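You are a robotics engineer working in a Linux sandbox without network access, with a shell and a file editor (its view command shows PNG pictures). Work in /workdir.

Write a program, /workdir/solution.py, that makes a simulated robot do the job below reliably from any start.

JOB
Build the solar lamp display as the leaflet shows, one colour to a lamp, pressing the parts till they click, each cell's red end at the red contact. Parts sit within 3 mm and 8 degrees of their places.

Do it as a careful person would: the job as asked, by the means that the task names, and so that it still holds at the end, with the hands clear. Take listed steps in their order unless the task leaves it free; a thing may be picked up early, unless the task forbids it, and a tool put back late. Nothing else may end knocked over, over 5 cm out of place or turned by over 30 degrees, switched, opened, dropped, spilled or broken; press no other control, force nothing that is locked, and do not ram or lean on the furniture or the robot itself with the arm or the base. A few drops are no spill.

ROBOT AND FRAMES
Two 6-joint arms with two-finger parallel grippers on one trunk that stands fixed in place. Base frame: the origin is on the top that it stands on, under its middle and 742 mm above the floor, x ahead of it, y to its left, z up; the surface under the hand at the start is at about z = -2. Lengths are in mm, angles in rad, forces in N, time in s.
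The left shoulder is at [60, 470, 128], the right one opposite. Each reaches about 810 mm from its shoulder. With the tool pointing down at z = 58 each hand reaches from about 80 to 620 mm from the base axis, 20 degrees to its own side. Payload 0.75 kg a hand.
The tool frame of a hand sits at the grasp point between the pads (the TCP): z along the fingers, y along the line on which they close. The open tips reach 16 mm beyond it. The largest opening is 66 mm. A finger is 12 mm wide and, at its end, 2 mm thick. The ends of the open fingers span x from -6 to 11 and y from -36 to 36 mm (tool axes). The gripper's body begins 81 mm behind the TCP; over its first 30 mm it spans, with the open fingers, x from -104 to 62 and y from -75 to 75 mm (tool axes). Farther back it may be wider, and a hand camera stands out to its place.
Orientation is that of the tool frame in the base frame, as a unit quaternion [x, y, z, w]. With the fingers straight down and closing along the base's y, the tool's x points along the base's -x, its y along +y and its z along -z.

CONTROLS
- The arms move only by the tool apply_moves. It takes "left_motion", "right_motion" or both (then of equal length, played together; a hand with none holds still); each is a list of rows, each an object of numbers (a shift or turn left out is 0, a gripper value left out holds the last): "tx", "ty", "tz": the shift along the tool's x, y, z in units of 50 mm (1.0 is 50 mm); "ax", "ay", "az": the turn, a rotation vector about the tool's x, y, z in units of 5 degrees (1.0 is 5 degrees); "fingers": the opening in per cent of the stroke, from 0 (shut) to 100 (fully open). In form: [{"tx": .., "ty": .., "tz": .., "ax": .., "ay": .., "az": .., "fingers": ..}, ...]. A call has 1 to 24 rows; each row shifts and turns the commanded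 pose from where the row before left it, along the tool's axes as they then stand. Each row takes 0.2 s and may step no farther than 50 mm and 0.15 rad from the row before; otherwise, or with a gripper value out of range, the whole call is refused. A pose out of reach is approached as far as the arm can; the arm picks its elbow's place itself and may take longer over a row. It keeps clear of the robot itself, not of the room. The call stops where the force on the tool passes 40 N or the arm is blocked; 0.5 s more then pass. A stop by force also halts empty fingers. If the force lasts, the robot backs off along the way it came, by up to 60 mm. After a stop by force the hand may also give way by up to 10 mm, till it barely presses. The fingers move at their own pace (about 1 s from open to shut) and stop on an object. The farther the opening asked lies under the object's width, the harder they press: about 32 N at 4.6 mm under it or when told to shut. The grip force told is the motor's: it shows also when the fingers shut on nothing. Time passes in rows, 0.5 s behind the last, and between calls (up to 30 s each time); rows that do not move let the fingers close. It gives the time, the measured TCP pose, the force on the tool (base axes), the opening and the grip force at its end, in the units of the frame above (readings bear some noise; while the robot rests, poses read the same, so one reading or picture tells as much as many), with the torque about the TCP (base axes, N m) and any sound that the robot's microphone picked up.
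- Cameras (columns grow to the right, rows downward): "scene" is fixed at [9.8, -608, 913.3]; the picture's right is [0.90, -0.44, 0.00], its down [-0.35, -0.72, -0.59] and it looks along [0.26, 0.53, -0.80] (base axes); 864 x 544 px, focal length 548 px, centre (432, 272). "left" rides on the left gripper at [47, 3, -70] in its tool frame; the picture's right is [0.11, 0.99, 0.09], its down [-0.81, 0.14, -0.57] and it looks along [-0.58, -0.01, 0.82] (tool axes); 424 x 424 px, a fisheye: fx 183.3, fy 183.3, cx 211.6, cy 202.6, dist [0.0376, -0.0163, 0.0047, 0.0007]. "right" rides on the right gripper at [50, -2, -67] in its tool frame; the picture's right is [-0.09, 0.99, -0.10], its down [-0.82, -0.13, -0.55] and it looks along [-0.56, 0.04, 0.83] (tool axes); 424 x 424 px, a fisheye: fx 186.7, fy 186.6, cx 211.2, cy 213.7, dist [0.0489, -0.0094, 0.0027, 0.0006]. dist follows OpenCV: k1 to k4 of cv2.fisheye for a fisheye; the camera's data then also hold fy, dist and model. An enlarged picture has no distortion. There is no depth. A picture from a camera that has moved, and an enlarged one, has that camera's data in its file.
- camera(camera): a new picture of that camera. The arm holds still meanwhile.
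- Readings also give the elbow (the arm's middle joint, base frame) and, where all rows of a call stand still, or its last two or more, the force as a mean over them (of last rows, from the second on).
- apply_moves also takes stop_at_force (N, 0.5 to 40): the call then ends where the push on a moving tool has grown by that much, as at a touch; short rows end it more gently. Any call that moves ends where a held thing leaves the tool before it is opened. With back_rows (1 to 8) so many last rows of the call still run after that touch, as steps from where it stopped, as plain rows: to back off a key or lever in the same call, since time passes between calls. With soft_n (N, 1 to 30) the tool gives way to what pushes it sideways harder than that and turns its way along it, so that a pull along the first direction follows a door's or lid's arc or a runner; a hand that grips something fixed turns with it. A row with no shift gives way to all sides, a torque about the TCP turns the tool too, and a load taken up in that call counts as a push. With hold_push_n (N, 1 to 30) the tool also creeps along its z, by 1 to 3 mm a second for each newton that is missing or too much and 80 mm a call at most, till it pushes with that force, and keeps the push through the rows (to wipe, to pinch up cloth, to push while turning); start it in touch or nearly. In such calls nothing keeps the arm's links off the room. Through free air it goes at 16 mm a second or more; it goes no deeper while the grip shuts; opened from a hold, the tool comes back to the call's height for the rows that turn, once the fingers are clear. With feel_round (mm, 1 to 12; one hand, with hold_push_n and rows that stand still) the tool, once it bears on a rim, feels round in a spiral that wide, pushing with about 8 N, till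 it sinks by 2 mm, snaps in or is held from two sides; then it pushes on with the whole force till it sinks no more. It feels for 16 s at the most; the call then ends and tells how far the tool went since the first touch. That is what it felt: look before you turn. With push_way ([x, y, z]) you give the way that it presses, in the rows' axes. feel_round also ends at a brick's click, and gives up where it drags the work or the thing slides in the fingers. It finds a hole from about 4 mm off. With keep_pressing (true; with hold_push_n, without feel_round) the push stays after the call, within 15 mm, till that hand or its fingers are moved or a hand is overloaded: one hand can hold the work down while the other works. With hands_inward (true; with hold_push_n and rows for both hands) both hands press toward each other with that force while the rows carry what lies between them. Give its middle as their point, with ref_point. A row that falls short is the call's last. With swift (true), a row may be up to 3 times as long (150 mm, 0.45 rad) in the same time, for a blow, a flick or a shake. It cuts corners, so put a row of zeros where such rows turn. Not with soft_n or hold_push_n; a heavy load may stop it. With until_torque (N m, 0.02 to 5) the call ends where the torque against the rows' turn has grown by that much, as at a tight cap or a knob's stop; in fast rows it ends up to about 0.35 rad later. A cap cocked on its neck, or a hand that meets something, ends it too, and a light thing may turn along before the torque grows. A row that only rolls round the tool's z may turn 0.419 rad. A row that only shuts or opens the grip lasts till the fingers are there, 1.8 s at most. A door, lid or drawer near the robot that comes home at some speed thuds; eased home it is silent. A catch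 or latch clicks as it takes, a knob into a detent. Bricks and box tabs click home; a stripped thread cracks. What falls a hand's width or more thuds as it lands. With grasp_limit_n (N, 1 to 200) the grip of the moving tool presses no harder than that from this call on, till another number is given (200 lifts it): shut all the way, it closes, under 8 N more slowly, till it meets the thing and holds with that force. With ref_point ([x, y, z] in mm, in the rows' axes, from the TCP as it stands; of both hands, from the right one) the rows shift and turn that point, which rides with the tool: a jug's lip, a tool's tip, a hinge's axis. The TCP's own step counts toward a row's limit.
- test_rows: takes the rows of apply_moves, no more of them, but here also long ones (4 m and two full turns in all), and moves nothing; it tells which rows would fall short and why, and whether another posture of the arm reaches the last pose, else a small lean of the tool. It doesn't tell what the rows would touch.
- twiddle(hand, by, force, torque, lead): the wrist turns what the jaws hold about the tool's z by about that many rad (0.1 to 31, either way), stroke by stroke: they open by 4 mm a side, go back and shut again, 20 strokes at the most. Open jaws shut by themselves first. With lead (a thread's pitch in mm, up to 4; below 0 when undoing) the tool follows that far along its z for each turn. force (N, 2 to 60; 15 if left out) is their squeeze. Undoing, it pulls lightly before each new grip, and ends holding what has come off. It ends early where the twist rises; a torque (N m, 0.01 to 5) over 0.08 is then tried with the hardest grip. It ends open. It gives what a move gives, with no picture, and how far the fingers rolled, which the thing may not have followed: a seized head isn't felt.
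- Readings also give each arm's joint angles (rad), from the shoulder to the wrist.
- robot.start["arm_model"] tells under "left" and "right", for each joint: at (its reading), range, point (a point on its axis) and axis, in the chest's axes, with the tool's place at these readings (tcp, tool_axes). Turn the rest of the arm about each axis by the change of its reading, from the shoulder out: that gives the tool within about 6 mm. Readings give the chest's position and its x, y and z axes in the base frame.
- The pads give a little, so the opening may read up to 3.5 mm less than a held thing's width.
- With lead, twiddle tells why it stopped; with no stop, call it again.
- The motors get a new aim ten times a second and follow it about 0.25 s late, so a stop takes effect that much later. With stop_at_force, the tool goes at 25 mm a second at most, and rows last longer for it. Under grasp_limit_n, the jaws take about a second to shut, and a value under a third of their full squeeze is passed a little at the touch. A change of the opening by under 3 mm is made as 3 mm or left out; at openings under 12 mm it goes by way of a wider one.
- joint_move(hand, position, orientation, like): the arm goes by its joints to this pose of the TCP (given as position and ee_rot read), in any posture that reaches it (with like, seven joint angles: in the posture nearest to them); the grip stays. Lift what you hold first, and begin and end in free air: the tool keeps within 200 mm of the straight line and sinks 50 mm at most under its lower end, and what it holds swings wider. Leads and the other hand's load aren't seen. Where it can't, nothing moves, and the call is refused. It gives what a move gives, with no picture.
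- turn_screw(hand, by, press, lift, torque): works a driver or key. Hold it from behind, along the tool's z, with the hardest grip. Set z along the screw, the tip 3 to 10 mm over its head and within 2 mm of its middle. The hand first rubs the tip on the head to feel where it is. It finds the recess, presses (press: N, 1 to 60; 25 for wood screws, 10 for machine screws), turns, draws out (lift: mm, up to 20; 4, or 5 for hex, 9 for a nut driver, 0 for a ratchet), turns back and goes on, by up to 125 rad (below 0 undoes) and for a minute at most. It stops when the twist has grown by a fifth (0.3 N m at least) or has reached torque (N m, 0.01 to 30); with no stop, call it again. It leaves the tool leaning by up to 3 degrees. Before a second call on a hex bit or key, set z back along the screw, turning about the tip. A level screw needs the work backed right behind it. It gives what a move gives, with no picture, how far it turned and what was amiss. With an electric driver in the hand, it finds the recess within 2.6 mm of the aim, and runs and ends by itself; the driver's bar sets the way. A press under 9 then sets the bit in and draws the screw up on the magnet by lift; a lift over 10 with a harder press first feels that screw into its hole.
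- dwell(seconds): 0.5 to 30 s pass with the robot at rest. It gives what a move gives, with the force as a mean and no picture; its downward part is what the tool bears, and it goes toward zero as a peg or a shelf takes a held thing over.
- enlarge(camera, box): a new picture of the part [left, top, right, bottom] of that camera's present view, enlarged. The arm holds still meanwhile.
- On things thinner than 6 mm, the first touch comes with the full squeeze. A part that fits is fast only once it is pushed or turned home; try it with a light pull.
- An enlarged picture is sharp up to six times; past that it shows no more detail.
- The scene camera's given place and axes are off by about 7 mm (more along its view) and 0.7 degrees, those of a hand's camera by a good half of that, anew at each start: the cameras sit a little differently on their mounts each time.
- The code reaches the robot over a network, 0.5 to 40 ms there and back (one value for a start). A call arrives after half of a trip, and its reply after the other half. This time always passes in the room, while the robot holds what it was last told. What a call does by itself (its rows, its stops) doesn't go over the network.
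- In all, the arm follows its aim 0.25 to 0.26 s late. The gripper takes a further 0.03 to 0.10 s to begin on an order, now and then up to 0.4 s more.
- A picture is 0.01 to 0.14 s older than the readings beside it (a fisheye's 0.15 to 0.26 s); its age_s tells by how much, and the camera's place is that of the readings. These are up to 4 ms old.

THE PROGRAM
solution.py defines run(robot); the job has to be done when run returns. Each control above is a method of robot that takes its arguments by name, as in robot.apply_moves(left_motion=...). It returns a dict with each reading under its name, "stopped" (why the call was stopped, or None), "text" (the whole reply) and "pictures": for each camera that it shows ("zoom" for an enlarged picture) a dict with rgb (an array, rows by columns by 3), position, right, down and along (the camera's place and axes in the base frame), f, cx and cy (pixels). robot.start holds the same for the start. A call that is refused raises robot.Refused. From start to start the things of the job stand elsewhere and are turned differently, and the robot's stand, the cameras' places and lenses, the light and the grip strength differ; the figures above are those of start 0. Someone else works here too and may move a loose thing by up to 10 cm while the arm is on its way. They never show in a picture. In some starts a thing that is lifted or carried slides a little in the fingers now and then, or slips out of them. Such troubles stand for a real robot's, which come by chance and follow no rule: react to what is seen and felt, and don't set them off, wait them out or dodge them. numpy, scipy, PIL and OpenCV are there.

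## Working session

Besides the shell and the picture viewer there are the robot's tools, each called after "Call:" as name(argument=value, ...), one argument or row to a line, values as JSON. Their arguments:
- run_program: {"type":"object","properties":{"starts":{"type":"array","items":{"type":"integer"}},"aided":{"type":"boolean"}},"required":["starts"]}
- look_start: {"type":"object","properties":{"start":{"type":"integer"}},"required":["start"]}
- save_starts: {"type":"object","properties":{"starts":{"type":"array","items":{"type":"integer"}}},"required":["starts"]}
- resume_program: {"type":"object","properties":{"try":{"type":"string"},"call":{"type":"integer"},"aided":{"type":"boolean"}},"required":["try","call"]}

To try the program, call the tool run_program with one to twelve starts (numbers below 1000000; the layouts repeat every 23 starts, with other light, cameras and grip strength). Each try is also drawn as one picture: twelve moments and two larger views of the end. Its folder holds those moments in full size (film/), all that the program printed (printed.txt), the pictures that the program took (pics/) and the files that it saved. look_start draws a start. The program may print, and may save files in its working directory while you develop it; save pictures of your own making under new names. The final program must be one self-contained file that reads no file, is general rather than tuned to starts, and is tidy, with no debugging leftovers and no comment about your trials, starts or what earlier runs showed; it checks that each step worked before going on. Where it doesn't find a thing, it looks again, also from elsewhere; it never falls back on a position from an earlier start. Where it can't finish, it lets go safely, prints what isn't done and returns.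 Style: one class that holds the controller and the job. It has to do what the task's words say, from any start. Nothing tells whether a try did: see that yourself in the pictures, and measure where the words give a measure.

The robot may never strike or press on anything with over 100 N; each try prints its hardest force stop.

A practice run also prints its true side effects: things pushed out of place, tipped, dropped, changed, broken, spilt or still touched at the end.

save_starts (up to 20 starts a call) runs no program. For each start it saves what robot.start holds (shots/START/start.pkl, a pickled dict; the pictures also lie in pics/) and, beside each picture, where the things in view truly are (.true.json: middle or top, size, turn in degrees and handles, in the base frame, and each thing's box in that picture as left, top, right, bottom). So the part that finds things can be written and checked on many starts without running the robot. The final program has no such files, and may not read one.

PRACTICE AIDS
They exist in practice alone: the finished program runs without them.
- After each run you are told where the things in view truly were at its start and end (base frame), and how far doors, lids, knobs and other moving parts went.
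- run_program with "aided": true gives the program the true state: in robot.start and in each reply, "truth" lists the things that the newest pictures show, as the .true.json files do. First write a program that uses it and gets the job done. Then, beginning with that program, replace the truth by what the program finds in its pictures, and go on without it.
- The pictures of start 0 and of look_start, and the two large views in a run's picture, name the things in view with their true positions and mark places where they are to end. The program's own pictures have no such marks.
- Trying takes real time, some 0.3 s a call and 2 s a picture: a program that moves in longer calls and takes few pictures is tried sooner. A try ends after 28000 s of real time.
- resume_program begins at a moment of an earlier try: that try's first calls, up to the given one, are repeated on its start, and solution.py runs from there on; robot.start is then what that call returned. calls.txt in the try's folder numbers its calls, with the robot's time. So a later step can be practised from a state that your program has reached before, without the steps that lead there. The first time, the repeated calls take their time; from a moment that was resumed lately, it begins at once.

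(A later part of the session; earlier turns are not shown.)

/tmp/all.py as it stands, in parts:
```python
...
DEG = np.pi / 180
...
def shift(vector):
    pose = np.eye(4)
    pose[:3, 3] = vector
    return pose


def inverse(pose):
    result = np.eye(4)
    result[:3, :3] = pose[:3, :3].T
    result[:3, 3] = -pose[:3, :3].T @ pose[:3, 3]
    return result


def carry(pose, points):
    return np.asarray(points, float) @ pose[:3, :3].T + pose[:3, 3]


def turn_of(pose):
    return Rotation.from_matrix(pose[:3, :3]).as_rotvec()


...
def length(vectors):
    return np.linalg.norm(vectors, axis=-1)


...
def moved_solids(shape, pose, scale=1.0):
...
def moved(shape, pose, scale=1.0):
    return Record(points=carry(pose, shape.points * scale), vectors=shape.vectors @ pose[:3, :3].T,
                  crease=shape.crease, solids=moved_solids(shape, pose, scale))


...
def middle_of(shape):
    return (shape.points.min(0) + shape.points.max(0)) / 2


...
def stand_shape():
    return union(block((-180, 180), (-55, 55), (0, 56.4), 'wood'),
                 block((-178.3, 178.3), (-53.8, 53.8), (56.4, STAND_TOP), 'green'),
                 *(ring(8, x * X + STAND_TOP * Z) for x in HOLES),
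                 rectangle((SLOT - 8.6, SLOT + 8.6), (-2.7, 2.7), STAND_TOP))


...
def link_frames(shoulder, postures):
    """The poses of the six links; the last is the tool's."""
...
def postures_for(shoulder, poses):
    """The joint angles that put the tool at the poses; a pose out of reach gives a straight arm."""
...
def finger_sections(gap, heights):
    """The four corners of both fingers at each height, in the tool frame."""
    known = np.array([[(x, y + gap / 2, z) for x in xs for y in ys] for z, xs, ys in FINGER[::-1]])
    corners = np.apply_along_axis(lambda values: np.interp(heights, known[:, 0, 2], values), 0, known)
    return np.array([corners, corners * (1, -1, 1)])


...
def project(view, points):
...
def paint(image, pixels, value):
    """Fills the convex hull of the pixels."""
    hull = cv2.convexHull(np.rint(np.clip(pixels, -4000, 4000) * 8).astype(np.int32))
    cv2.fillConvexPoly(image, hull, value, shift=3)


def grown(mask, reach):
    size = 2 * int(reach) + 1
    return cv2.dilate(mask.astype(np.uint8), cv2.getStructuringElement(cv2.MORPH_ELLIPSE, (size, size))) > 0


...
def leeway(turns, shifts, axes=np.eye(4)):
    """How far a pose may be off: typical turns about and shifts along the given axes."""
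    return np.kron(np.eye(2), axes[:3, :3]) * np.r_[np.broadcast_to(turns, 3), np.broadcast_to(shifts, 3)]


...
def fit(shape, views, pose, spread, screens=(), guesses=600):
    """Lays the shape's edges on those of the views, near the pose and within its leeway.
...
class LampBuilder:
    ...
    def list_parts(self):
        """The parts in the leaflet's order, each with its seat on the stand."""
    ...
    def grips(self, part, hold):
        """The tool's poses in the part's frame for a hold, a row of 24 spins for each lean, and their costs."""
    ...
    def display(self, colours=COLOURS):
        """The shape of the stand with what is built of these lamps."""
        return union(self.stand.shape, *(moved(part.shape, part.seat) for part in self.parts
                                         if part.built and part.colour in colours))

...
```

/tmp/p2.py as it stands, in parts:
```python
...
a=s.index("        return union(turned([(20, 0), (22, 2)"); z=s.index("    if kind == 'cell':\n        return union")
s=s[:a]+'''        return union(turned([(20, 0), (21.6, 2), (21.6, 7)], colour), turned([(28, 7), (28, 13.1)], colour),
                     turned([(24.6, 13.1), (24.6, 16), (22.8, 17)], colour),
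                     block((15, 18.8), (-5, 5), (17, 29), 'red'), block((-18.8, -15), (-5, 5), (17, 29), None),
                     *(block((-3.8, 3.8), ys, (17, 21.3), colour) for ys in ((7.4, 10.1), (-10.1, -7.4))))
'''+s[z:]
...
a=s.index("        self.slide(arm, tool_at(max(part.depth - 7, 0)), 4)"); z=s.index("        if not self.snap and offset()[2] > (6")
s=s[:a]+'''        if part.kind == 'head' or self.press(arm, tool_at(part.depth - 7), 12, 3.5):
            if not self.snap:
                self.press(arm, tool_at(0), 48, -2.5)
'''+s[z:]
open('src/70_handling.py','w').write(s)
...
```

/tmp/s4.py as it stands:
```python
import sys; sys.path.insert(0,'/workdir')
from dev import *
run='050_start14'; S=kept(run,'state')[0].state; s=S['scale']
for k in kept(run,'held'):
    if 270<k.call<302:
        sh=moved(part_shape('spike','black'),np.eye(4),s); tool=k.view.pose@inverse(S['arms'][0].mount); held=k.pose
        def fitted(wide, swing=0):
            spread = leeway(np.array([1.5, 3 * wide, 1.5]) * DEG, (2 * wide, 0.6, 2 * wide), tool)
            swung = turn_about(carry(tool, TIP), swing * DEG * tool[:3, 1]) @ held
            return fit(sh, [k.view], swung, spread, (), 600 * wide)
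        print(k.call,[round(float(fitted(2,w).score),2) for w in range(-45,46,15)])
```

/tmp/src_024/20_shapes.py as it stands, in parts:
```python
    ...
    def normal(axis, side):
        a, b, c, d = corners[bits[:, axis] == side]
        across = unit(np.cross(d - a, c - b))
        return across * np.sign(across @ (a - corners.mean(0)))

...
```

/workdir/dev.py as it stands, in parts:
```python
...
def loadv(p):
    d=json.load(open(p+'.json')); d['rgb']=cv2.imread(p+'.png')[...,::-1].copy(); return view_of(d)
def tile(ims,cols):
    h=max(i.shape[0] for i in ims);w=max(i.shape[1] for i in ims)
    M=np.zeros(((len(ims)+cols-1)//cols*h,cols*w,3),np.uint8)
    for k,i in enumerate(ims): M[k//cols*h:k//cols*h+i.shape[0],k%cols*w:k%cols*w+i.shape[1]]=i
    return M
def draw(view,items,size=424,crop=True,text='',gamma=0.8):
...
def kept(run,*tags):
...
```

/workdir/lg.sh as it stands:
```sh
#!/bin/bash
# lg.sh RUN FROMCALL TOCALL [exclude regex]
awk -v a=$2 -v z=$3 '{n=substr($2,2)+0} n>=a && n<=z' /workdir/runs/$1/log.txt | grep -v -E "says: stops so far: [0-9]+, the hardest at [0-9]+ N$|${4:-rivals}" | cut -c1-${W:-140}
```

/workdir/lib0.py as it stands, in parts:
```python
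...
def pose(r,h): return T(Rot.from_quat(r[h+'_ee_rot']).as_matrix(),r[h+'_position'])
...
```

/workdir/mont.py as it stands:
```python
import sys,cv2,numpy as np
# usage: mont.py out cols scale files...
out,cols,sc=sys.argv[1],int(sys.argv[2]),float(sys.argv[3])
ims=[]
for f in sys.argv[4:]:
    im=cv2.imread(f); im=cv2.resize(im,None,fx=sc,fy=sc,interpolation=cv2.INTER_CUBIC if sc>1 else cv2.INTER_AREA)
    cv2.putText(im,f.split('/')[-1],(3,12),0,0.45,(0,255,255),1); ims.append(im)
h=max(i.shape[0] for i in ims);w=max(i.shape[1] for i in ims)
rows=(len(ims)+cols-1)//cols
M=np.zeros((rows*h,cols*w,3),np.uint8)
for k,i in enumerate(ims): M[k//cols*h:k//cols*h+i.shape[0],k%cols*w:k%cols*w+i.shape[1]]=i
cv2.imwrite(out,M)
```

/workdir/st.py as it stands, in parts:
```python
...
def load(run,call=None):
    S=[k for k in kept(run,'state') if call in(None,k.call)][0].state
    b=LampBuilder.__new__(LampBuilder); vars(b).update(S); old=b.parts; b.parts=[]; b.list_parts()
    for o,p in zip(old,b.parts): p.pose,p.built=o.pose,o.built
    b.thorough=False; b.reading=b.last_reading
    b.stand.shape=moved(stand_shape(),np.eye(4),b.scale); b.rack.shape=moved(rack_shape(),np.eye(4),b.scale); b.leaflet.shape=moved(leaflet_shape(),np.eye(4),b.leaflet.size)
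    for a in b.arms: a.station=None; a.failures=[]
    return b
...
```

Call:
run_program(
  starts=[100,109,112,113,114,115],
  aided=true,
)

```text
start 100: the program ran to its end; ended at 1303 s after 912 calls; force stops 0; side effects: none; picture: runs/056_start100/film.png
truly, at the start (base frame, mm): lamp display stand middle [268.0, 137.0, 21.0], turned -13.0 degrees; price sign middle [420.0, 333.0, 46.0], turned -5.0 degrees; black lamp spike middle [525.0, 531.0, 4.0], turned 3.0 degrees; black lamp tube middle [466.0, 362.0, 51.0], turned -157.0 degrees; black lamp lens middle [415.0, -218.0, 21.0], turned -34.0 degrees; black lamp head middle [508.0, -134.0, 5.0], turned -122.0 degrees; rechargeable cell middle [262.0, 533.0, -3.0], turned -89.0 degrees; black lamp lid middle [264.0, -475.0, 2.0], turned 110.0 degrees; white lamp spike middle [302.0, 470.0, 4.0], turned -134.0 degrees; white lamp tube middle [635.0, 414.0, 2.0], turned 51.0 degrees; white lamp lens middle [86.0, -87.0, 21.0], turned -160.0 degrees; white lamp head middle [487.0, 37.0, 5.0], turned -30.0 degrees; rechargeable cell middle [188.0, 273.0, -3.0], turned 42.0 degrees; white lamp lid middle [564.0, -194.0, 2.0], turned 142.0 degrees; orange lamp spike middle [480.0, 597.0, 0.0], turned 67.0 degrees; orange lamp tube middle [251.0, 286.0, 2.0], turned -77.0 degrees
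truly, at the end (base frame, mm): lamp display stand middle [268.0, 137.0, 21.0], turned -13.0 degrees; price sign middle [406.0, 104.0, 67.0], turned 167.0 degrees; black lamp tube middle [141.0, 168.0, 110.0], turned -162.0 degrees; black lamp lens middle [141.0, 168.0, 179.0], turned 59.0 degrees; black lamp head middle [141.0, 168.0, 217.0], turned -13.0 degrees; black lamp lid middle [141.0, 168.0, 228.0], turned -13.0 degrees; white lamp tube middle [233.0, 146.0, 101.0], turned 62.0 degrees; white lamp lens middle [233.0, 146.0, 160.0], turned -154.0 degrees; white lamp head middle [233.0, 146.0, 198.0], turned -13.0 degrees; white lamp lid middle [233.0, 146.0, 209.0], turned 167.0 degrees; orange lamp spike middle [325.0, 124.0, 41.0], turned -95.0 degrees; orange lamp tube middle [325.0, 124.0, 91.0], turned 47.0 degrees; orange lamp lens middle [325.0, 124.0, 141.0], turned 28.0 degrees; orange lamp head middle [325.0, 124.0, 180.0], turned -14.0 degrees; orange lamp lid middle [325.0, 124.0, 190.0], turned 167.0 degrees; lamp parts rack middle [408.0, 408.0, 22.0], turned -96.0 degrees
Trying again: the black lens is not where it was.
The display is built.

start 109: the program ran to its end; ended at 1427 s after 996 calls; force stops 0; side effects: none; picture: runs/056_start109/film.png
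truly, at the start (base frame, mm): lamp display stand middle [230.0, 123.0, 26.0], turned 151.0 degrees; price sign middle [325.0, 333.0, 50.0], turned 0.0 degrees; black lamp spike middle [460.0, 223.0, 7.0], turned 111.0 degrees; black lamp tube middle [353.0, 363.0, 55.0], turned -89.0 degrees; black lamp lens middle [149.0, -323.0, 26.0], turned 155.0 degrees; black lamp head middle [239.0, -318.0, 12.0], turned 114.0 degrees; rechargeable cell middle [382.0, 558.0, 4.0], turned 128.0 degrees; black lamp lid middle [409.0, -31.0, 9.0], turned 90.0 degrees; white lamp spike middle [261.0, 387.0, 15.0], turned -32.0 degrees; white lamp tube middle [244.0, 336.0, 16.0], turned 65.0 degrees; white lamp lens middle [172.0, -34.0, 26.0], turned -8.0 degrees; white lamp head middle [378.0, -136.0, 12.0], turned -35.0 degrees; rechargeable cell middle [242.0, 448.0, 12.0], turned 88.0 degrees; white lamp lid middle [429.0, -440.0, 9.0], turned -131.0 degrees; orange lamp spike middle [241.0, 527.0, 15.0], turned 39.0 degrees; orange lamp tube middle [428.0, 313.0, 8.0], turned -81.0 degrees
truly, at the end (base frame, mm): lamp display stand middle [230.0, 123.0, 26.0], turned 151.0 degrees; price sign middle [114.0, 187.0, 69.0], turned -29.0 degrees; black lamp spike middle [338.0, 65.0, 45.0], turned 63.0 degrees; black lamp tube middle [338.0, 65.0, 110.0], turned -99.0 degrees; black lamp lens middle [338.0, 65.0, 174.0], turned -87.0 degrees; black lamp head middle [338.0, 65.0, 210.0], turned 151.0 degrees; black lamp lid middle [338.0, 65.0, 220.0], turned -29.0 degrees; white lamp spike middle [260.0, 107.0, 45.0], turned -136.0 degrees; white lamp tube middle [260.0, 107.0, 101.0], turned 46.0 degrees; white lamp lens middle [260.0, 107.0, 156.0], turned 15.0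 degrees; white lamp head middle [260.0, 107.0, 193.0], turned 152.0 degrees; white lamp lid middle [260.0, 107.0, 203.0], turned 151.0 degrees; orange lamp spike middle [182.0, 149.0, 45.0], turned 24.0 degrees; orange lamp tube middle [182.0, 149.0, 92.0], turned 28.0 degrees; orange lamp lens middle [182.0, 149.0, 139.0], turned -95.0 degrees; orange lamp head middle [182.0, 149.0, 175.0], turned 152.0 degrees
The display is built.

start 112: the program ran to its end; ended at 1428 s after 984 calls; force stops 0; side effects: none; picture: runs/056_start112/film.png
truly, at the start (base frame, mm): lamp display stand middle [265.0, 115.0, 25.0], turned -95.0 degrees; price sign middle [482.0, 353.0, 50.0], turned 9.0 degrees; black lamp tube middle [491.0, 421.0, 56.0], turned 44.0 degrees; black lamp lens middle [186.0, -305.0, 25.0], turned 46.0 degrees; black lamp head middle [431.0, 32.0, 9.0], turned 156.0 degrees; rechargeable cell middle [471.0, 559.0, 10.0], turned -131.0 degrees; black lamp lid middle [370.0, -456.0, 6.0], turned 13.0 degrees; white lamp spike middle [450.0, 605.0, 4.0], turned 18.0 degrees; white lamp tube middle [322.0, 648.0, 6.0], turned 8.0 degrees; white lamp lens middle [65.0, -97.0, 25.0], turned 47.0 degrees; white lamp head middle [407.0, -112.0, 9.0], turned 35.0 degrees; rechargeable cell middle [332.0, 446.0, 1.0], turned 173.0 degrees; white lamp lid middle [268.0, -295.0, 6.0], turned -77.0 degrees; orange lamp spike middle [237.0, 538.0, 4.0], turned 58.0 degrees; orange lamp tube middle [214.0, 371.0, 6.0], turned 63.0 degrees; orange lamp lens middle [503.0, -211.0, 25.0], turned -171.0 degrees
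truly, at the end (base frame, mm): lamp display stand middle [265.0, 115.0, 25.0], turned -95.0 degrees; price sign middle [252.0, -29.0, 72.0], turned -95.0 degrees; black lamp tube middle [277.0, 249.0, 116.0], turned 0.0 degrees; black lamp lens middle [277.0, 249.0, 186.0], turned 87.0 degrees; black lamp head middle [277.0, 249.0, 225.0], turned -95.0 degrees; black lamp lid middle [277.0, 249.0, 236.0], turned -95.0 degrees; white lamp spike middle [268.0, 153.0, 45.0], turned -145.0 degrees; white lamp tube middle [268.0, 153.0, 107.0], turned 31.0 degrees; white lamp lens middle [268.0, 153.0, 167.0], turned 66.0 degrees; white lamp head middle [268.0, 153.0, 206.0], turned -95.0 degrees; white lamp lid middle [268.0, 153.0, 217.0], turned 84.0 degrees; orange lamp spike middle [260.0, 57.0, 45.0], turned -169.0 degrees; orange lamp tube middle [260.0, 57.0, 97.0], turned 66.0 degrees; orange lamp lens middle [260.0, 57.0, 147.0], turned -83.0 degrees; orange lamp head middle [260.0, 57.0, 187.0], turned -95.0 degrees; orange lamp lid middle [260.0, 57.0, 198.0], turned -96.0 degrees
Trying again: the black lens is not where it was.
The display is built.

start 113: the program ran to its end; ended at 1333 s after 959 calls; force stops 0; side effects: none; picture: runs/056_start113/film.png
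truly, at the start (base frame, mm): lamp display stand middle [322.0, 6.0, 27.0], turned -6.0 degrees; price sign middle [348.0, 200.0, 49.0], turned -10.0 degrees; black lamp spike middle [414.0, 133.0, 9.0], turned 57.0 degrees; black lamp tube middle [407.0, 231.0, 54.0], turned 28.0 degrees; black lamp lens middle [42.0, -222.0, 27.0], turned 160.0 degrees; black lamp head middle [538.0, -560.0, 13.0], turned -60.0 degrees; rechargeable cell middle [213.0, 315.0, 6.0], turned -175.0 degrees; black lamp lid middle [543.0, -346.0, 11.0], turned -174.0 degrees; white lamp spike middle [550.0, 302.0, 9.0], turned -26.0 degrees; white lamp tube middle [582.0, 263.0, 10.0], turned 8.0 degrees; white lamp lens middle [408.0, -282.0, 27.0], turned -28.0 degrees; white lamp head middle [284.0, -148.0, 13.0], turned 81.0 degrees; rechargeable cell middle [303.0, 317.0, 14.0], turned -103.0 degrees; white lamp lid middle [293.0, -299.0, 11.0], turned -145.0 degrees; orange lamp spike middle [424.0, 440.0, 9.0], turned 76.0 degrees; orange lamp tube middle [287.0, 465.0, 10.0], turned -150.0 degrees
truly, at the end (base frame, mm): lamp display stand middle [322.0, 6.0, 27.0], turned -6.0 degrees; price sign middle [447.0, -7.0, 68.0], turned -6.0 degrees; black lamp tube middle [207.0, 19.0, 107.0], turned 55.0 degrees; black lamp lens middle [207.0, 19.0, 167.0], turned 80.0 degrees; black lamp head middle [207.0, 19.0, 201.0], turned -7.0 degrees; rechargeable cell middle [207.0, 19.0, 210.0], turned -6.0 degrees; black lamp lid middle [207.0, 19.0, 211.0], turned 174.0 degrees; white lamp tube middle [290.0, 10.0, 98.0], turned -20.0 degrees; white lamp lens middle [290.0, 10.0, 151.0], turned -32.0 degrees; white lamp head middle [290.0, 10.0, 185.0], turned -6.0 degrees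; rechargeable cell middle [373.0, 1.0, 177.0], turned -6.0 degrees; white lamp lid middle [290.0, 10.0, 194.0], turned -6.0 degrees; orange lamp spike middle [373.0, 1.0, 45.0], turned 77.0 degrees; orange lamp tube middle [373.0, 1.0, 90.0], turned 58.0 degrees; orange lamp lens middle [373.0, 1.0, 134.0], turned -21.0 degrees; orange lamp head middle [373.0, 1.0, 168.0], turned -6.0 degrees
The display is built.

start 114: the program ran to its end; ended at 1349 s after 967 calls; force stops 0; side effects: none; picture: runs/056_start114/film.png
truly, at the start (base frame, mm): lamp display stand middle [321.0, -43.0, 23.0], turned -96.0 degrees; price sign middle [482.0, 209.0, 47.0], turned -3.0 degrees; black lamp spike middle [343.0, 349.0, 4.0], turned 160.0 degrees; black lamp tube middle [545.0, 255.0, 52.0], turned -131.0 degrees; black lamp lens middle [411.0, -423.0, 23.0], turned -8.0 degrees; black lamp head middle [417.0, -199.0, 8.0], turned 153.0 degrees; rechargeable cell middle [247.0, 443.0, 1.0], turned 102.0 degrees; black lamp lid middle [513.0, -125.0, 5.0], turned -150.0 degrees; white lamp spike middle [406.0, -24.0, 4.0], turned 123.0 degrees; white lamp tube middle [158.0, 150.0, 5.0], turned -173.0 degrees; white lamp lens middle [505.0, -581.0, 23.0], turned -47.0 degrees; white lamp head middle [381.0, -325.0, 8.0], turned 19.0 degrees; rechargeable cell middle [92.0, 286.0, 1.0], turned 82.0 degrees; white lamp lid middle [400.0, -547.0, 5.0], turned 117.0 degrees; orange lamp spike middle [528.0, 107.0, 4.0], turned -44.0 degrees; orange lamp tube middle [510.0, 14.0, 5.0], turned 177.0 degrees
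truly, at the end (base frame, mm): lamp display stand middle [321.0, -43.0, 23.0], turned -96.0 degrees; price sign middle [307.0, -179.0, 68.0], turned -96.0 degrees; black lamp tube middle [334.0, 83.0, 109.0], turned -170.0 degrees; black lamp lens middle [334.0, 83.0, 175.0], turned -77.0 degrees; black lamp head middle [334.0, 83.0, 212.0], turned -96.0 degrees; rechargeable cell middle [316.0, -98.0, 185.0], turned -96.0 degrees; black lamp lid middle [334.0, 83.0, 223.0], turned -96.0 degrees; white lamp tube middle [325.0, -8.0, 100.0], turned 54.0 degrees; white lamp lens middle [325.0, -8.0, 157.0], turned -45.0 degrees; white lamp head middle [325.0, -8.0, 194.0], turned -96.0 degrees; rechargeable cell middle [334.0, 83.0, 222.0], turned -96.0 degrees; white lamp lid middle [325.0, -8.0, 204.0], turned 84.0 degrees; orange lamp spike middle [316.0, -98.0, 42.0], turned 161.0 degrees; orange lamp tube middle [316.0, -98.0, 91.0], turned 158.0 degrees; orange lamp lens middle [316.0, -98.0, 139.0], turned 83.0 degrees; orange lamp head middle [316.0, -98.0, 176.0], turned -96.0 degrees
Trying again: the price sign has slid in the fingers.
The display is built.

start 115: the program ran to its end; ended at 1431 s after 979 calls; force stops 0; side effects: none; picture: runs/056_start115/film.png
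truly, at the start (base frame, mm): lamp display stand middle [273.0, 41.0, 28.0], turned -91.0 degrees; price sign middle [303.0, 313.0, 53.0], turned -2.0 degrees; black lamp spike middle [391.0, 90.0, 9.0], turned -46.0 degrees; black lamp tube middle [328.0, 384.0, 59.0], turned -12.0 degrees; black lamp lens middle [530.0, -300.0, 28.0], turned 98.0 degrees; black lamp head middle [493.0, -377.0, 13.0], turned -159.0 degrees; rechargeable cell middle [204.0, 454.0, 14.0], turned 94.0 degrees; black lamp lid middle [285.0, -464.0, 10.0], turned 173.0 degrees; white lamp spike middle [411.0, 493.0, 10.0], turned -56.0 degrees; white lamp tube middle [452.0, 270.0, 10.0], turned 50.0 degrees; white lamp lens middle [381.0, 3.0, 28.0], turned -98.0 degrees; white lamp head middle [28.0, -330.0, 13.0], turned 35.0 degrees; rechargeable cell middle [233.0, 326.0, 14.0], turned -36.0 degrees; white lamp lid middle [380.0, -222.0, 10.0], turned -132.0 degrees; orange lamp spike middle [196.0, 355.0, 16.0], turned -83.0 degrees; orange lamp tube middle [369.0, 200.0, 10.0], turned -84.0 degrees
truly, at the end (base frame, mm): lamp display stand middle [273.0, 41.0, 28.0], turned -91.0 degrees; price sign middle [272.0, -99.0, 74.0], turned 90.0 degrees; black lamp tube middle [274.0, 171.0, 117.0], turned -26.0 degrees; black lamp lens middle [274.0, 171.0, 185.0], turned -155.0 degrees; black lamp head middle [274.0, 171.0, 223.0], turned -90.0 degrees; rechargeable cell middle [273.0, 77.0, 214.0], turned -91.0 degrees; black lamp lid middle [274.0, 171.0, 233.0], turned 89.0 degrees; white lamp tube middle [273.0, 77.0, 108.0], turned 29.0 degrees; white lamp lens middle [273.0, 77.0, 166.0], turned -120.0 degrees; white lamp head middle [273.0, 77.0, 204.0], turned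 -92.0 degrees; rechargeable cell middle [272.0, -17.0, 195.0], turned -90.0 degrees; white lamp lid middle [273.0, 77.0, 215.0], turned 90.0 degrees; orange lamp spike middle [272.0, -16.0, 48.0], turned -116.0 degrees; orange lamp tube middle [272.0, -16.0, 98.0], turned 177.0 degrees; orange lamp lens middle [272.0, -16.0, 148.0], turned 175.0 degrees; orange lamp head middle [272.0, -16.0, 185.0], turned -90.0 degrees
The display is built.
```

```bash
cd /workdir; grep -h -E " stand |adjust|DISAGREE|says:|STOPPED" runs/056_*/log.txt | cut -c1-170; echo; echo "lowest whole scores"; grep "  seat " runs/05[0-6]*/log.txt | sed -E 's/runs.([^/]*).log.txt: *[0-9.]+ (#[0-9]+) +seat /\1 \2 /' | sort -k3 -n | head -14 | cut -c1-130;  echo "lowest close"; grep "  seat " runs/05[0-6]*/log.txt | sed -E 's/runs.([^/]*).log.txt: *[0-9.]+ (#[0-9]+) +seat /\1 \2 /' | sort -k4 -n | head -14 | cut -c1-130; grep -c "  seat " runs/056_start100/log.txt; grep -A12 "white lid cost" runs/056_start100/log.txt | cut -c1-140
```

```text
  11.5 #9 stand [277.6 111.2  53. ] 0.69 [276.3 109.7  -6.7] -8.4
  70.4 #36 adjust 8 [263.9 142.5  -6.4] -12.5 376.5 13 [-0.  0. -0. -0. -0. -0.] [-0.  -0.7  0.6  2.4 -1.4  4.5]
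  90.5 #47 stand [248.8 124.5  54.2] 0.63 [249.3 124.4 -13.9] -13.6
 143.7 #72 adjust 16 [268.6 141.1 -10.1] -12.9 376.1 31 [-0.3  0.1 -0.   2.9  0.8  0.1] [-0.4 -0.3  0.5  2.3 -1.5  4.5]
  15.8 #10 stand [204.3 139.1  53. ] 0.66 [207.3 135.4  -3. ] 153.2
  74.2 #36 adjust 8 [240.3 117.    1.2] 150.7 350.9 13 [ 0. -0. -0.  0.  0. -0.] [-0.1  0.1  0.  -3.2  0.2  0.8]
  94.3 #47 stand [232.5 128.5  57.8] 0.7 [233.1 128.2  -2.9] 151.2
 137.5 #70 adjust 16 [229.3 121.7  -0.4] 151.7 351.7 33 [-0.1 -0.2 -0.3 -0.6 -0.  -0.8] [ 1.   0.4 -0.2 -3.2  0.2  0.9]
 657.0 #428    says: stopped in row 2 (right hand): the held thing left the tool; the commanded pose is now the measured one
 657.0 #428 STOPPED right stopped in row 2 (right hand): the held thing left the tool; the commanded pose is now the measured one
  15.3 #10 stand [254.2 120.4  53. ]
  27.3 #14 stand [255.9 123.5  53. ] 0.67 [248.2 112.4  18.1] -96.2
  74.9 #37 adjust 8 [266.8 110.8  -7.3] -95.7 379.4 19 [-0.  0.  0.  0. -0.  0.] [ 0.   0.8 -0.1 -1.5  0.5 -1.4]
  92.3 #47 stand [264.9 111.3  53.8] 0.6 [263.1 111.5  -4.2] -95.3
 133.4 #69 adjust 16 [262.7 114.1  -8.4] -95.4 381.2 36 [-0.3  0.7 -0.5  0.   0.6  0.1] [ 0.5  0.9 -0.3 -1.5  0.5 -1.2]
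  13.1 #9 stand [324.8  15.7  53. ] 0.64 [328.2  19.6 -33.7] -7.0
  60.1 #32 adjust 8 [319.8   8.5   1.9] -6.3 334.3 11 [ 0. -0.  0. -0. -0. -0.] [ 0.  -0.3  0.   0.1  0.9 -0.5]
  78.2 #42 stand [325.6   4.6  55.7] 0.67 [325.9   5.   -4.6] -2.3
 126.7 #65 adjust 16 [321.5   6.4   0.9] -6.3 333.3 25 [ 0.4 -0.3 -0.  -1.1  0.7  4. ] [-0.3 -0.2  0.1  0.1  0.9 -0.7]
  15.2 #10 stand [308.8 -33.3  53. ] 0.65 [307.7 -34.1   1.4] -93.1
  67.2 #35 adjust 8 [326.  -49.6  -7.5] -96.7 362.4 15 [-0.  0.  0.  0.  0. -0.] [-0.   0.4 -0.  -2.7  0.3  2.2]
  84.3 #45 stand [331.1 -53.9  50.9] 0.72 [333.  -53.7  -5.4] -96.8
 137.7 #71 adjust 16 [317.  -44.   -6.9] -95.5 362.4 27 [ 0.6  0.1 -0.2 -1.6  2.1 -1.5] [ 1.2  0.3 -0.  -2.7  0.3  2.2]
  12.2 #9 stand [261.8  24.4  53. ] 0.76 [264.2  23.2   4.7] -88.7
  69.7 #34 adjust 8 [279.5  36.8  -2.6] -91.0 369.2 8 [-0.  0.  0. -0. -0. -0.] [ 0.   0.   0.1 -0.9 -1.8  1.7]
  86.6 #44 stand [276.3  49.6  56.9] 0.69 [278.5  47.9  -3.3] -92.4
 132.1 #68 adjust 16 [275.   40.1  -3.4] -90.5 371.1 17 [ 0.2  0.3 -0.1 -0.8 -0.6 -1.9] [ 0.6  0.   0.1 -0.9 -1.9  1.7]

lowest whole scores
056_start112 #767 0.4 0.31 441 [ 1.6 -0.9  1.3] [-0.   0.1 -0.2] [-0.2  0.8  1. ]
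050_start38 #824 0.42 0.52 463 [ 1.8 -0.2  2.7] [ 0.1  0.1 -0.2] [0.  0.1 0.8]
053_start44 #461 0.42 0.64 204 [-0.6 -0.5  0.1] [-0.3  0.  -0.2] [-0.1 -0.1  2.5]
053_start44 #504 0.43 0.55 157 [-0.5 -0.4  0.6] [-0.3 -0.1 -0. ] [0.  0.3 0.6]
053_start44 #990 0.43 0.7 92 [ 0.4 -1.7  0.4] [-0.3 -0.1 -0.2] [-0.1 -0.9  0.3]
050_start38 #438 0.44 0.66 199 [0.7 0.5 1.1] [-0.1 -0.  -0.1] [0.3 0.5 1.8]
050_start38 #444 0.44 0.72 150 [0.9 0.7 0.4] [-0.2 -0.  -0.1] [0.2 0.3 2.4]
051_start38 #498 0.44 0.61 207 [1.1 0.6 0.7] [-0.1  0.1  0. ] [-0.   0.2  1.4]
051_start38 #816 0.44 0.51 454 [1.6 0.  2.1] [ 0.2 -0.1 -0.2] [-0.1 -0.   1.3]
053_start44 #469 0.44 0.63 168 [-0.7 -0.6  0.2] [-0.3 -0.  -0.2] [-0.4 -0.   0.1]
053_start44 #497 0.45 0.49 201 [-0.3 -0.2  1.5] [0.1 0.1 0.1] [-0.2  0.   0.6]
051_start38 #507 0.46 0.67 128 [0.9 0.5 1.3] [0.  0.1 0.1] [0.6 0.3 0.6]
053_start45 #537 0.46 0.39 304 [-0.9  0.2  0.2] [ 0.3  0.1 -0.1] [ 0.3 -0.5  1. ]
051_start38 #823 0.47 0.51 386 [1.6 0.  1.8] [ 0.  -0.1 -0.1] [-0.1 -0.   1.5]
lowest close
050_start38 #1004 0.61 0.0 0 [-0.3 -0.2 -2.4] [0.6 0.1 0. ] [0. 0. 0.]
050_start38 #1013 0.57 0.0 0 [-0.6  0.1 -0.3] [ 0.2  0.1 -0.1] [0. 0. 0.]
050_start38 #1019 0.57 0.0 0 [-0.4  0.1 -2.3] [0.6 0.1 0.1] [0. 0. 0.]
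050_start38 #996 0.58 0.0 0 [-0.7 -0.3 -0.1] [ 0.3  0.1 -0.1] [0. 0. 0.]
051_start38 #1003 0.56 0.0 0 [-0.8 -0.4  0.3] [ 0.2  0.2 -0. ] [0. 0. 0.]
051_start38 #991 0.54 0.0 0 [-0.8 -0.4  0.5] [ 0.2  0.1 -0. ] [0. 0. 0.]
053_start43 #1057 0.65 0.0 0 [-0.2 -1.5 -1.1] [0.7 0.2 0.1] [0. 0. 0.]
056_start112 #962 0.54 0.0 0 [-1.  -1.4 -1.4] [-0.   0.1 -0.1] [0. 0. 0.]
056_start112 #767 0.4 0.31 441 [ 1.6 -0.9  1.3] [-0.   0.1 -0.2] [-0.2  0.8  1. ]
053_start44 #581 0.48 0.38 308 [-0.4 -1.   2.8] [ 0.3 -0.3 -0.1] [-0.1 -0.4  0.5]
053_start44 #543 0.49 0.39 315 [ 0.2 -0.8  1.8] [ 0.2  0.  -0.1] [ 0.2 -0.4  0.8]
053_start45 #537 0.46 0.39 304 [-0.9  0.2  0.2] [ 0.3  0.1 -0.1] [ 0.3 -0.5  1. ]
053_start41 #637 0.56 0.41 291 [-0.9  1.   2.4] [-0.2 -0.3  0.2] [0.2 0.3 0. ]
056_start113 #506 0.48 0.41 327 [ 0.1 -1.2  1.6] [-0.   0.1 -0. ] [ 0.1 -0.6  1. ]
37
1142.2 #801 white lid cost 0.7 right lean -45 open 66 
1148.8 #805   see 0.9 0.9 [ 565.9 -190.5    2.3] [-0.6 -4.4 -2.4] [-0.1 -0.4 -0.2]
1153.0 #809   see 0.9 0.89 [ 565.7 -190.4    2. ] [-0.3  0.2 -0.3] [0.1 0.1 0.1]
1154.8 #810   down [ 0.8 -0.2  0.3]
1156.3 #811   gap 58.2 59.6 29.9 [ 0.5 -0.2 -0.2]
1165.8 #816   held 0.81 [ 0.2 -0.   0.2] [ 0.1  0.2 -0.2]
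1165.8 #818   seat 0.56 0.66 495 [ 0.2 -0.7  3.2] [-0.1 -0.2 -0.1] [-0.  -0.1  0.1]
1170.2 #822   held 0.81 [-0. -0.  0.] [-0. -0. -0.]
1170.2 #824   seat 0.58 0.69 323 [ 0.4 -1.   2.7] [-0.2 -0.1 -0.2] [-0. -0. -0.]
1170.2 #824   hover [0.6 0.5 7.3]
1172.5 #825   press 0 False [4.7, 7.1, 2.3] [ 0.9 -0.   1.4]
1173.8 #826   press 0 False [4.5, 13.8, 5.0] [0.3 0.4 1.5]
1174.8 #827   press 6 False [-0.7, -2.5, 4.3] [ 0.4 -0.4  1.4]
```

```bash
cd /workdir && export OPENBLAS_NUM_THREADS=1 && cat st.py; cat > s3.py <<'E'
from dev import *
S=kept('055_start100','state')[0].state
b=LampBuilder.__new__(LampBuilder); vars(b).update(S); b.parts=[]; b.list_parts(); b.stand.shape=moved(stand_shape(),np.eye(4),b.scale)
for p in b.parts: p.built = p.kind not in ('lid','sign') or p.name=='orange lid'
arm=b.arms[1]; R='runs/054_start100/pics/'
st=json.load(open(R+'000_right.json'))
d=[k for k in kept('055_start100','cal') if k.name=='right'][0]
import re
first=sorted(glob.glob('runs/055_start100/pics/*_right.json'))[2][:-5]
m0=inverse(link_frames(arm.shoulder,d.q)[5])@loadv(first).pose
print(m0[:3,3],arm.mount[:3,3])
def V(n):
    v=loadv(R+n); q=postures_for(arm.shoulder,v.pose@inverse(m0)); tool=link_frames(arm.shoulder,q+arm.offsets)[5]; v.pose=tool@arm.mount
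    if v.bend is not None: v.usable &= length(np.indices(v.usable.shape).T - v.centre) < 1.1 * v.focal[0]
    f=np.zeros(v.usable.shape,np.uint8)
    for sections in carry(tool, finger_sections(58, np.linspace(16.2, -60, 14))):
        for pair in zip(sections, sections[1:]): paint(f, project(v, np.vstack(pair)), 1)
    v.usable&=~grown(f,3+v.focal[0]/150); return v,tool
part=[p for p in b.parts if p.name=='white lid'][0]; ims=[]
mouth = carry(part.seat, middle_of(part.shape)) * (1, 1, 0) + (part.seat[2, 3] + part.depth) * Z
for n in (903,918,932,940,958,965):
    z,tool=V('%d_zoom'%(n-1))
    G=b.grips(part,part.holds[0])[0][:,0]; g=max(G,key=lambda g:(tool@inverse(g))[2,2])
    h=fit(part.shape,[z],tool@inverse(g),leeway(3*DEG,3),(),2000)
    screens=moved_solids(part.shape,h.pose)
    v,_=V('%d_right'%n); whole=fit(b.display(),[v],b.stand.pose,leeway(0.7*DEG,2.5),screens,1500)
    z,_=V('%d_zoom'%(n+1)); lamp=b.display([part.colour]); near=length(lamp.points-mouth)<50
    lamp.points, lamp.vectors, lamp.crease = lamp.points[near], lamp.vectors[near], lamp.crease[near]
    close=fit(lamp,[z],whole.pose,leeway(0.2*DEG,1.2),screens); c2=fit(lamp,[z],whole.pose,leeway(0.7*DEG,3),screens,3000)
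    print(n,round(h.score,2),'whole',round(whole.score,2),carry(whole.pose,mouth)-carry(b.stand.pose,mouth),turn_of(whole.pose@inverse(b.stand.pose))/DEG,'close',round(close.score,2),carry(close.pose,mouth)-carry(whole.pose,mouth),round(c2.score,2),carry(c2.pose,mouth)-carry(whole.pose,mouth))
    ims+=[draw(v,[(b.display(),whole.pose)],380,False),draw(z,[(lamp,close.pose),(part.shape,h.pose)],380,False)]
k=[k for k in kept('056_start112','whole','local') if k.call in (766,767)]
ims=ims[:6]+[draw(k[0].view,[],380,False),draw(k[1].view,[(k[1].shape,k[1].pose)],380,False)]
cv2.imwrite('v/a.png',tile(ims,4))
E
python s3.py; ./lg.sh 056_start112 750 790
```

```text
from dev import *
import traceback
def load(run,call=None):
    S=[k for k in kept(run,'state') if call in(None,k.call)][0].state
    b=LampBuilder.__new__(LampBuilder); vars(b).update(S); old=b.parts; b.parts=[]; b.list_parts()
    for o,p in zip(old,b.parts): p.pose,p.built=o.pose,o.built
    b.thorough=False; b.reading=b.last_reading
    b.stand.shape=moved(stand_shape(),np.eye(4),b.scale); b.rack.shape=moved(rack_shape(),np.eye(4),b.scale); b.leaflet.shape=moved(leaflet_shape(),np.eye(4),b.leaflet.size)
    for a in b.arms: a.station=None; a.failures=[]
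    return b
def describe(pl): return 'inf' if pl.cost==np.inf else '%.1f %s lean %d open %d %s'%(pl.cost,pl.arm.name,round(np.arctan2(pl.grip[2,0],-pl.grip[2,2])/DEG),pl.opening,'' if pl.spot is None else 'RELAY %s tilt %d'%(pl.spot[:3,3],np.arccos(pl.spot[2,2].clip(-1,1))/DEG))
if __name__=='__main__':
  for run in sys.argv[1:]:
    b=load(run)
    for p in b.parts:
        if p.pose is not None: t=time.time(); pl=b.choose(p,p.pose); print(p.name,describe(pl),'%.1fs'%(time.time()-t))
        p.built=True; p.pose=b.stand.pose@p.seat
[ 45.03   1.73 -69.11] [ 41.1    2.57 -61.64]
903 0.62 whole 0.57 [ 0.28 -0.76  3.32] [-0.08 -0.15 -0.1 ] close 0.67 [-0.03 -0.08  0.04] 0.67 [-0.02 -0.09  0.05]
918 0.64 whole 0.58 [ 0.18 -0.7   3.38] [-0.07 -0.2  -0.12] close 0.65 [-0.03 -0.07 -0.  ] 0.66 [-0.03 -0.1   0.01]
932 0.64 whole 0.57 [ 0.45 -0.9   3.07] [-0.07 -0.17 -0.09] close 0.63 [-0.04 -0.12  0.12] 0.63 [-0.04 -0.15  0.13]
940 0.69 whole 0.57 [ 0.03 -1.09  3.17] [-0.06 -0.16 -0.11] close 0.64 [-0.04 -0.09  0.07] 0.65 [-0.03 -0.12  0.1 ]
958 0.69 whole 0.57 [ 0.25 -1.23  3.5 ] [-0.06 -0.16 -0.09] close 0.63 [-0.05 -0.11  0.08] 0.63 [-0.05 -0.13  0.1 ]
965 0.69 whole 0.56 [ 0.09 -1.12  3.1 ] [-0.05 -0.15 -0.1 ] close 0.65 [-0.04 -0.09  0.06] 0.65 [-0.03 -0.11  0.08]
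1092.5 #753   see 0.56 0.5 [471.1 555.9   7.4] [0.6 1.3 0.8] [-0.4  0.5 -0.1]
1096.5 #757   see 0.55 0.49 [471.2 555.8   7.9] [ 0.1 -0.1  0.3] [-0.2  0.2  0.1]
1098.0 #758   down [1.8 0.6 1.5]
1101.0 #761   gap 13.3 14.8 33.1 [1.1 0.5 1.1]
1108.4 #765   held 0.65 [-0.5  0.   1. ] [ 0.  -0.4 -0.2]
1108.4 #767   seat 0.4 0.31 441 [ 1.6 -0.9  1.3] [-0.   0.1 -0.2] [-0.2  0.8  1. ]
1112.9 #771   held 0.68 [ 0.2 -0.  -0.2] [0.1 0.4 0.1]
1112.9 #773   seat 0.48 0.63 325 [ 1.  -0.9  3.2] [ 0.1  0.  -0.1] [0.1 1.2 1.5]
1112.9 #773   hover [-0.6 -0.3  5.7]
1115.1 #774   press 0 False [2.1, -0.2, 5.2] [ 0.8 -0.2 -0.1]
1116.2 #775   press 0 False [2.6, -1.3, 10.3] [ 1.2 -0.6  4.6]
1117.3 #776   press 6 False [1.5, 0.8, 14.9] [ 1.  -0.8  4.4]
1118.5 #777   press 12 True [-0.2, 1.2, 14.6] [ 0.5  0.6 -0.1]
1124.2 #783   CELL released True [('bla', array([ 0. ,  0. , -0.1]))]
1124.2 #783   push home
1126.3 #785   push [ 0.  0. inf]
1137.3 #790   press 0 True [1.7, -1.1, 4.9] [-0.2 -0.5 -0.6]
```

View /workdir/v/a.png

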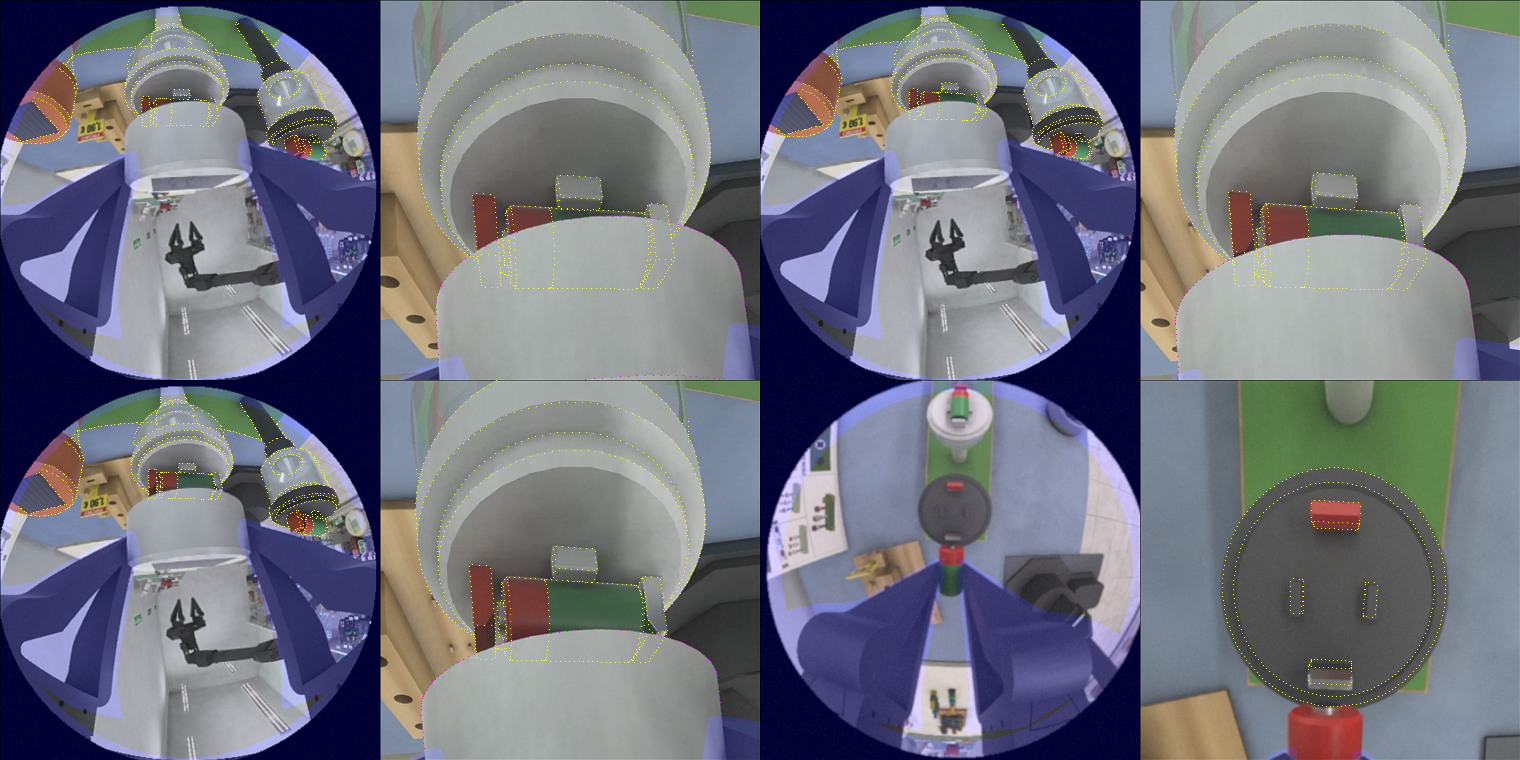

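```bash
cd /workdir && export OPENBLAS_NUM_THREADS=1 && diff <(head -165 runs/054_start100/calls.txt | awk '{print $1,$4}') <(awk '{print $1,$4}' runs/055_start100/calls.txt) | head -5; sed -e '/^for n in (903/,$d' s3.py > s4.py; cat >> s4.py <<'E'
rng=np.random.default_rng(1)
for n in (903,918,940):
    z,tool=V('%d_zoom'%(n-1))
    G=b.grips(part,part.holds[0])[0][:,0]; g=max(G,key=lambda g:(tool@inverse(g))[2,2])
    h=fit(part.shape,[z],tool@inverse(g),leeway(3*DEG,3),(),2000); screens=moved_solids(part.shape,h.pose); v,_=V('%d_right'%n)
    for sd in (0.5,1.5):
        D=rng.normal(size=(12,3))*sd; t=time.time()
        print(n,sd,np.array([fit(b.display(),[v],shift(d)@b.stand.pose,leeway(0.7*DEG,2.5),screens,1500).score for d in D]),round((time.time()-t)/12,2)); t=time.time()
        print(n,sd,np.array([fit(b.display(),[v],shift(d)@b.stand.pose,leeway(0.7*DEG,4),screens,6000).score for d in D]),round((time.time()-t)/12,2))
E
python s4.py
```

```text
49,51c49,51
< 49 dwell
< 50 camera
< 51 apply_moves
---
[ 45.03   1.73 -69.11] [ 41.1    2.57 -61.64]
903 0.5 [0.56 0.57 0.57 0.57 0.58 0.57 0.57 0.57 0.58 0.57 0.56 0.57] 0.23
903 0.5 [0.57 0.57 0.57 0.57 0.57 0.58 0.57 0.58 0.57 0.56 0.57 0.56] 0.44
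903 1.5 [0.57 0.57 0.57 0.57 0.56 0.57 0.56 0.57 0.56 0.57 0.56 0.57] 0.21
903 1.5 [0.57 0.57 0.57 0.57 0.56 0.57 0.58 0.57 0.56 0.56 0.56 0.57] 0.42
918 0.5 [0.58 0.58 0.59 0.58 0.58 0.59 0.59 0.59 0.59 0.59 0.59 0.58] 0.22
918 0.5 [0.58 0.58 0.59 0.59 0.58 0.59 0.59 0.58 0.59 0.58 0.59 0.58] 0.43
918 1.5 [0.59 0.59 0.58 0.59 0.59 0.57 0.58 0.58 0.58 0.58 0.59 0.59] 0.22
918 1.5 [0.59 0.58 0.58 0.58 0.58 0.58 0.59 0.58 0.58 0.58 0.58 0.58] 0.44
940 0.5 [0.58 0.58 0.57 0.58 0.57 0.59 0.58 0.57 0.58 0.58 0.58 0.58] 0.21
940 0.5 [0.57 0.58 0.58 0.57 0.58 0.58 0.58 0.58 0.58 0.57 0.58 0.58] 0.41
940 1.5 [0.58 0.57 0.57 0.57 0.57 0.57 0.58 0.58 0.57 0.58 0.57 0.58] 0.2
940 1.5 [0.58 0.59 0.58 0.57 0.58 0.58 0.57 0.57 0.58 0.57 0.58 0.58] 0.41
```

```bash
cd /workdir && ls runs/054_start100/pics/*.png | xargs -n1 basename | sort -n | head -64 | sed 's/.png//' | tr '\n' ' '; cd runs/054_start100/pics; python ../../../mont.py ../../../v/a.png 8 0.45 $(ls *_right.png *_left.png | sort -n | sed -n '12,35p')
```

```text
000_left 000_right 000_scene 005_zoom 006_zoom 007_right 010_right 014_right 021_right 026_right 030_right 034_right 041_right 046_right 054_zoom 055_zoom 056_left 059_left 063_left 068_left 072_left 082_zoom 083_zoom 084_right 087_right 091_right 096_right 099_right 103_right 108_right 111_right 116_right 124_zoom 125_zoom 126_left 129_left 134_left 137_left 140_left 144_left 147_left 151_left 154_left 157_left 161_zoom 162_zoom 163_zoom 166_left 167_zoom 170_zoom 171_zoom 172_zoom 173_zoom 174_zoom 175_zoom 176_zoom 178_zoom 179_zoom 180_zoom 181_zoom 182_zoom 185_zoom 186_zoom 187_zoom 
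```

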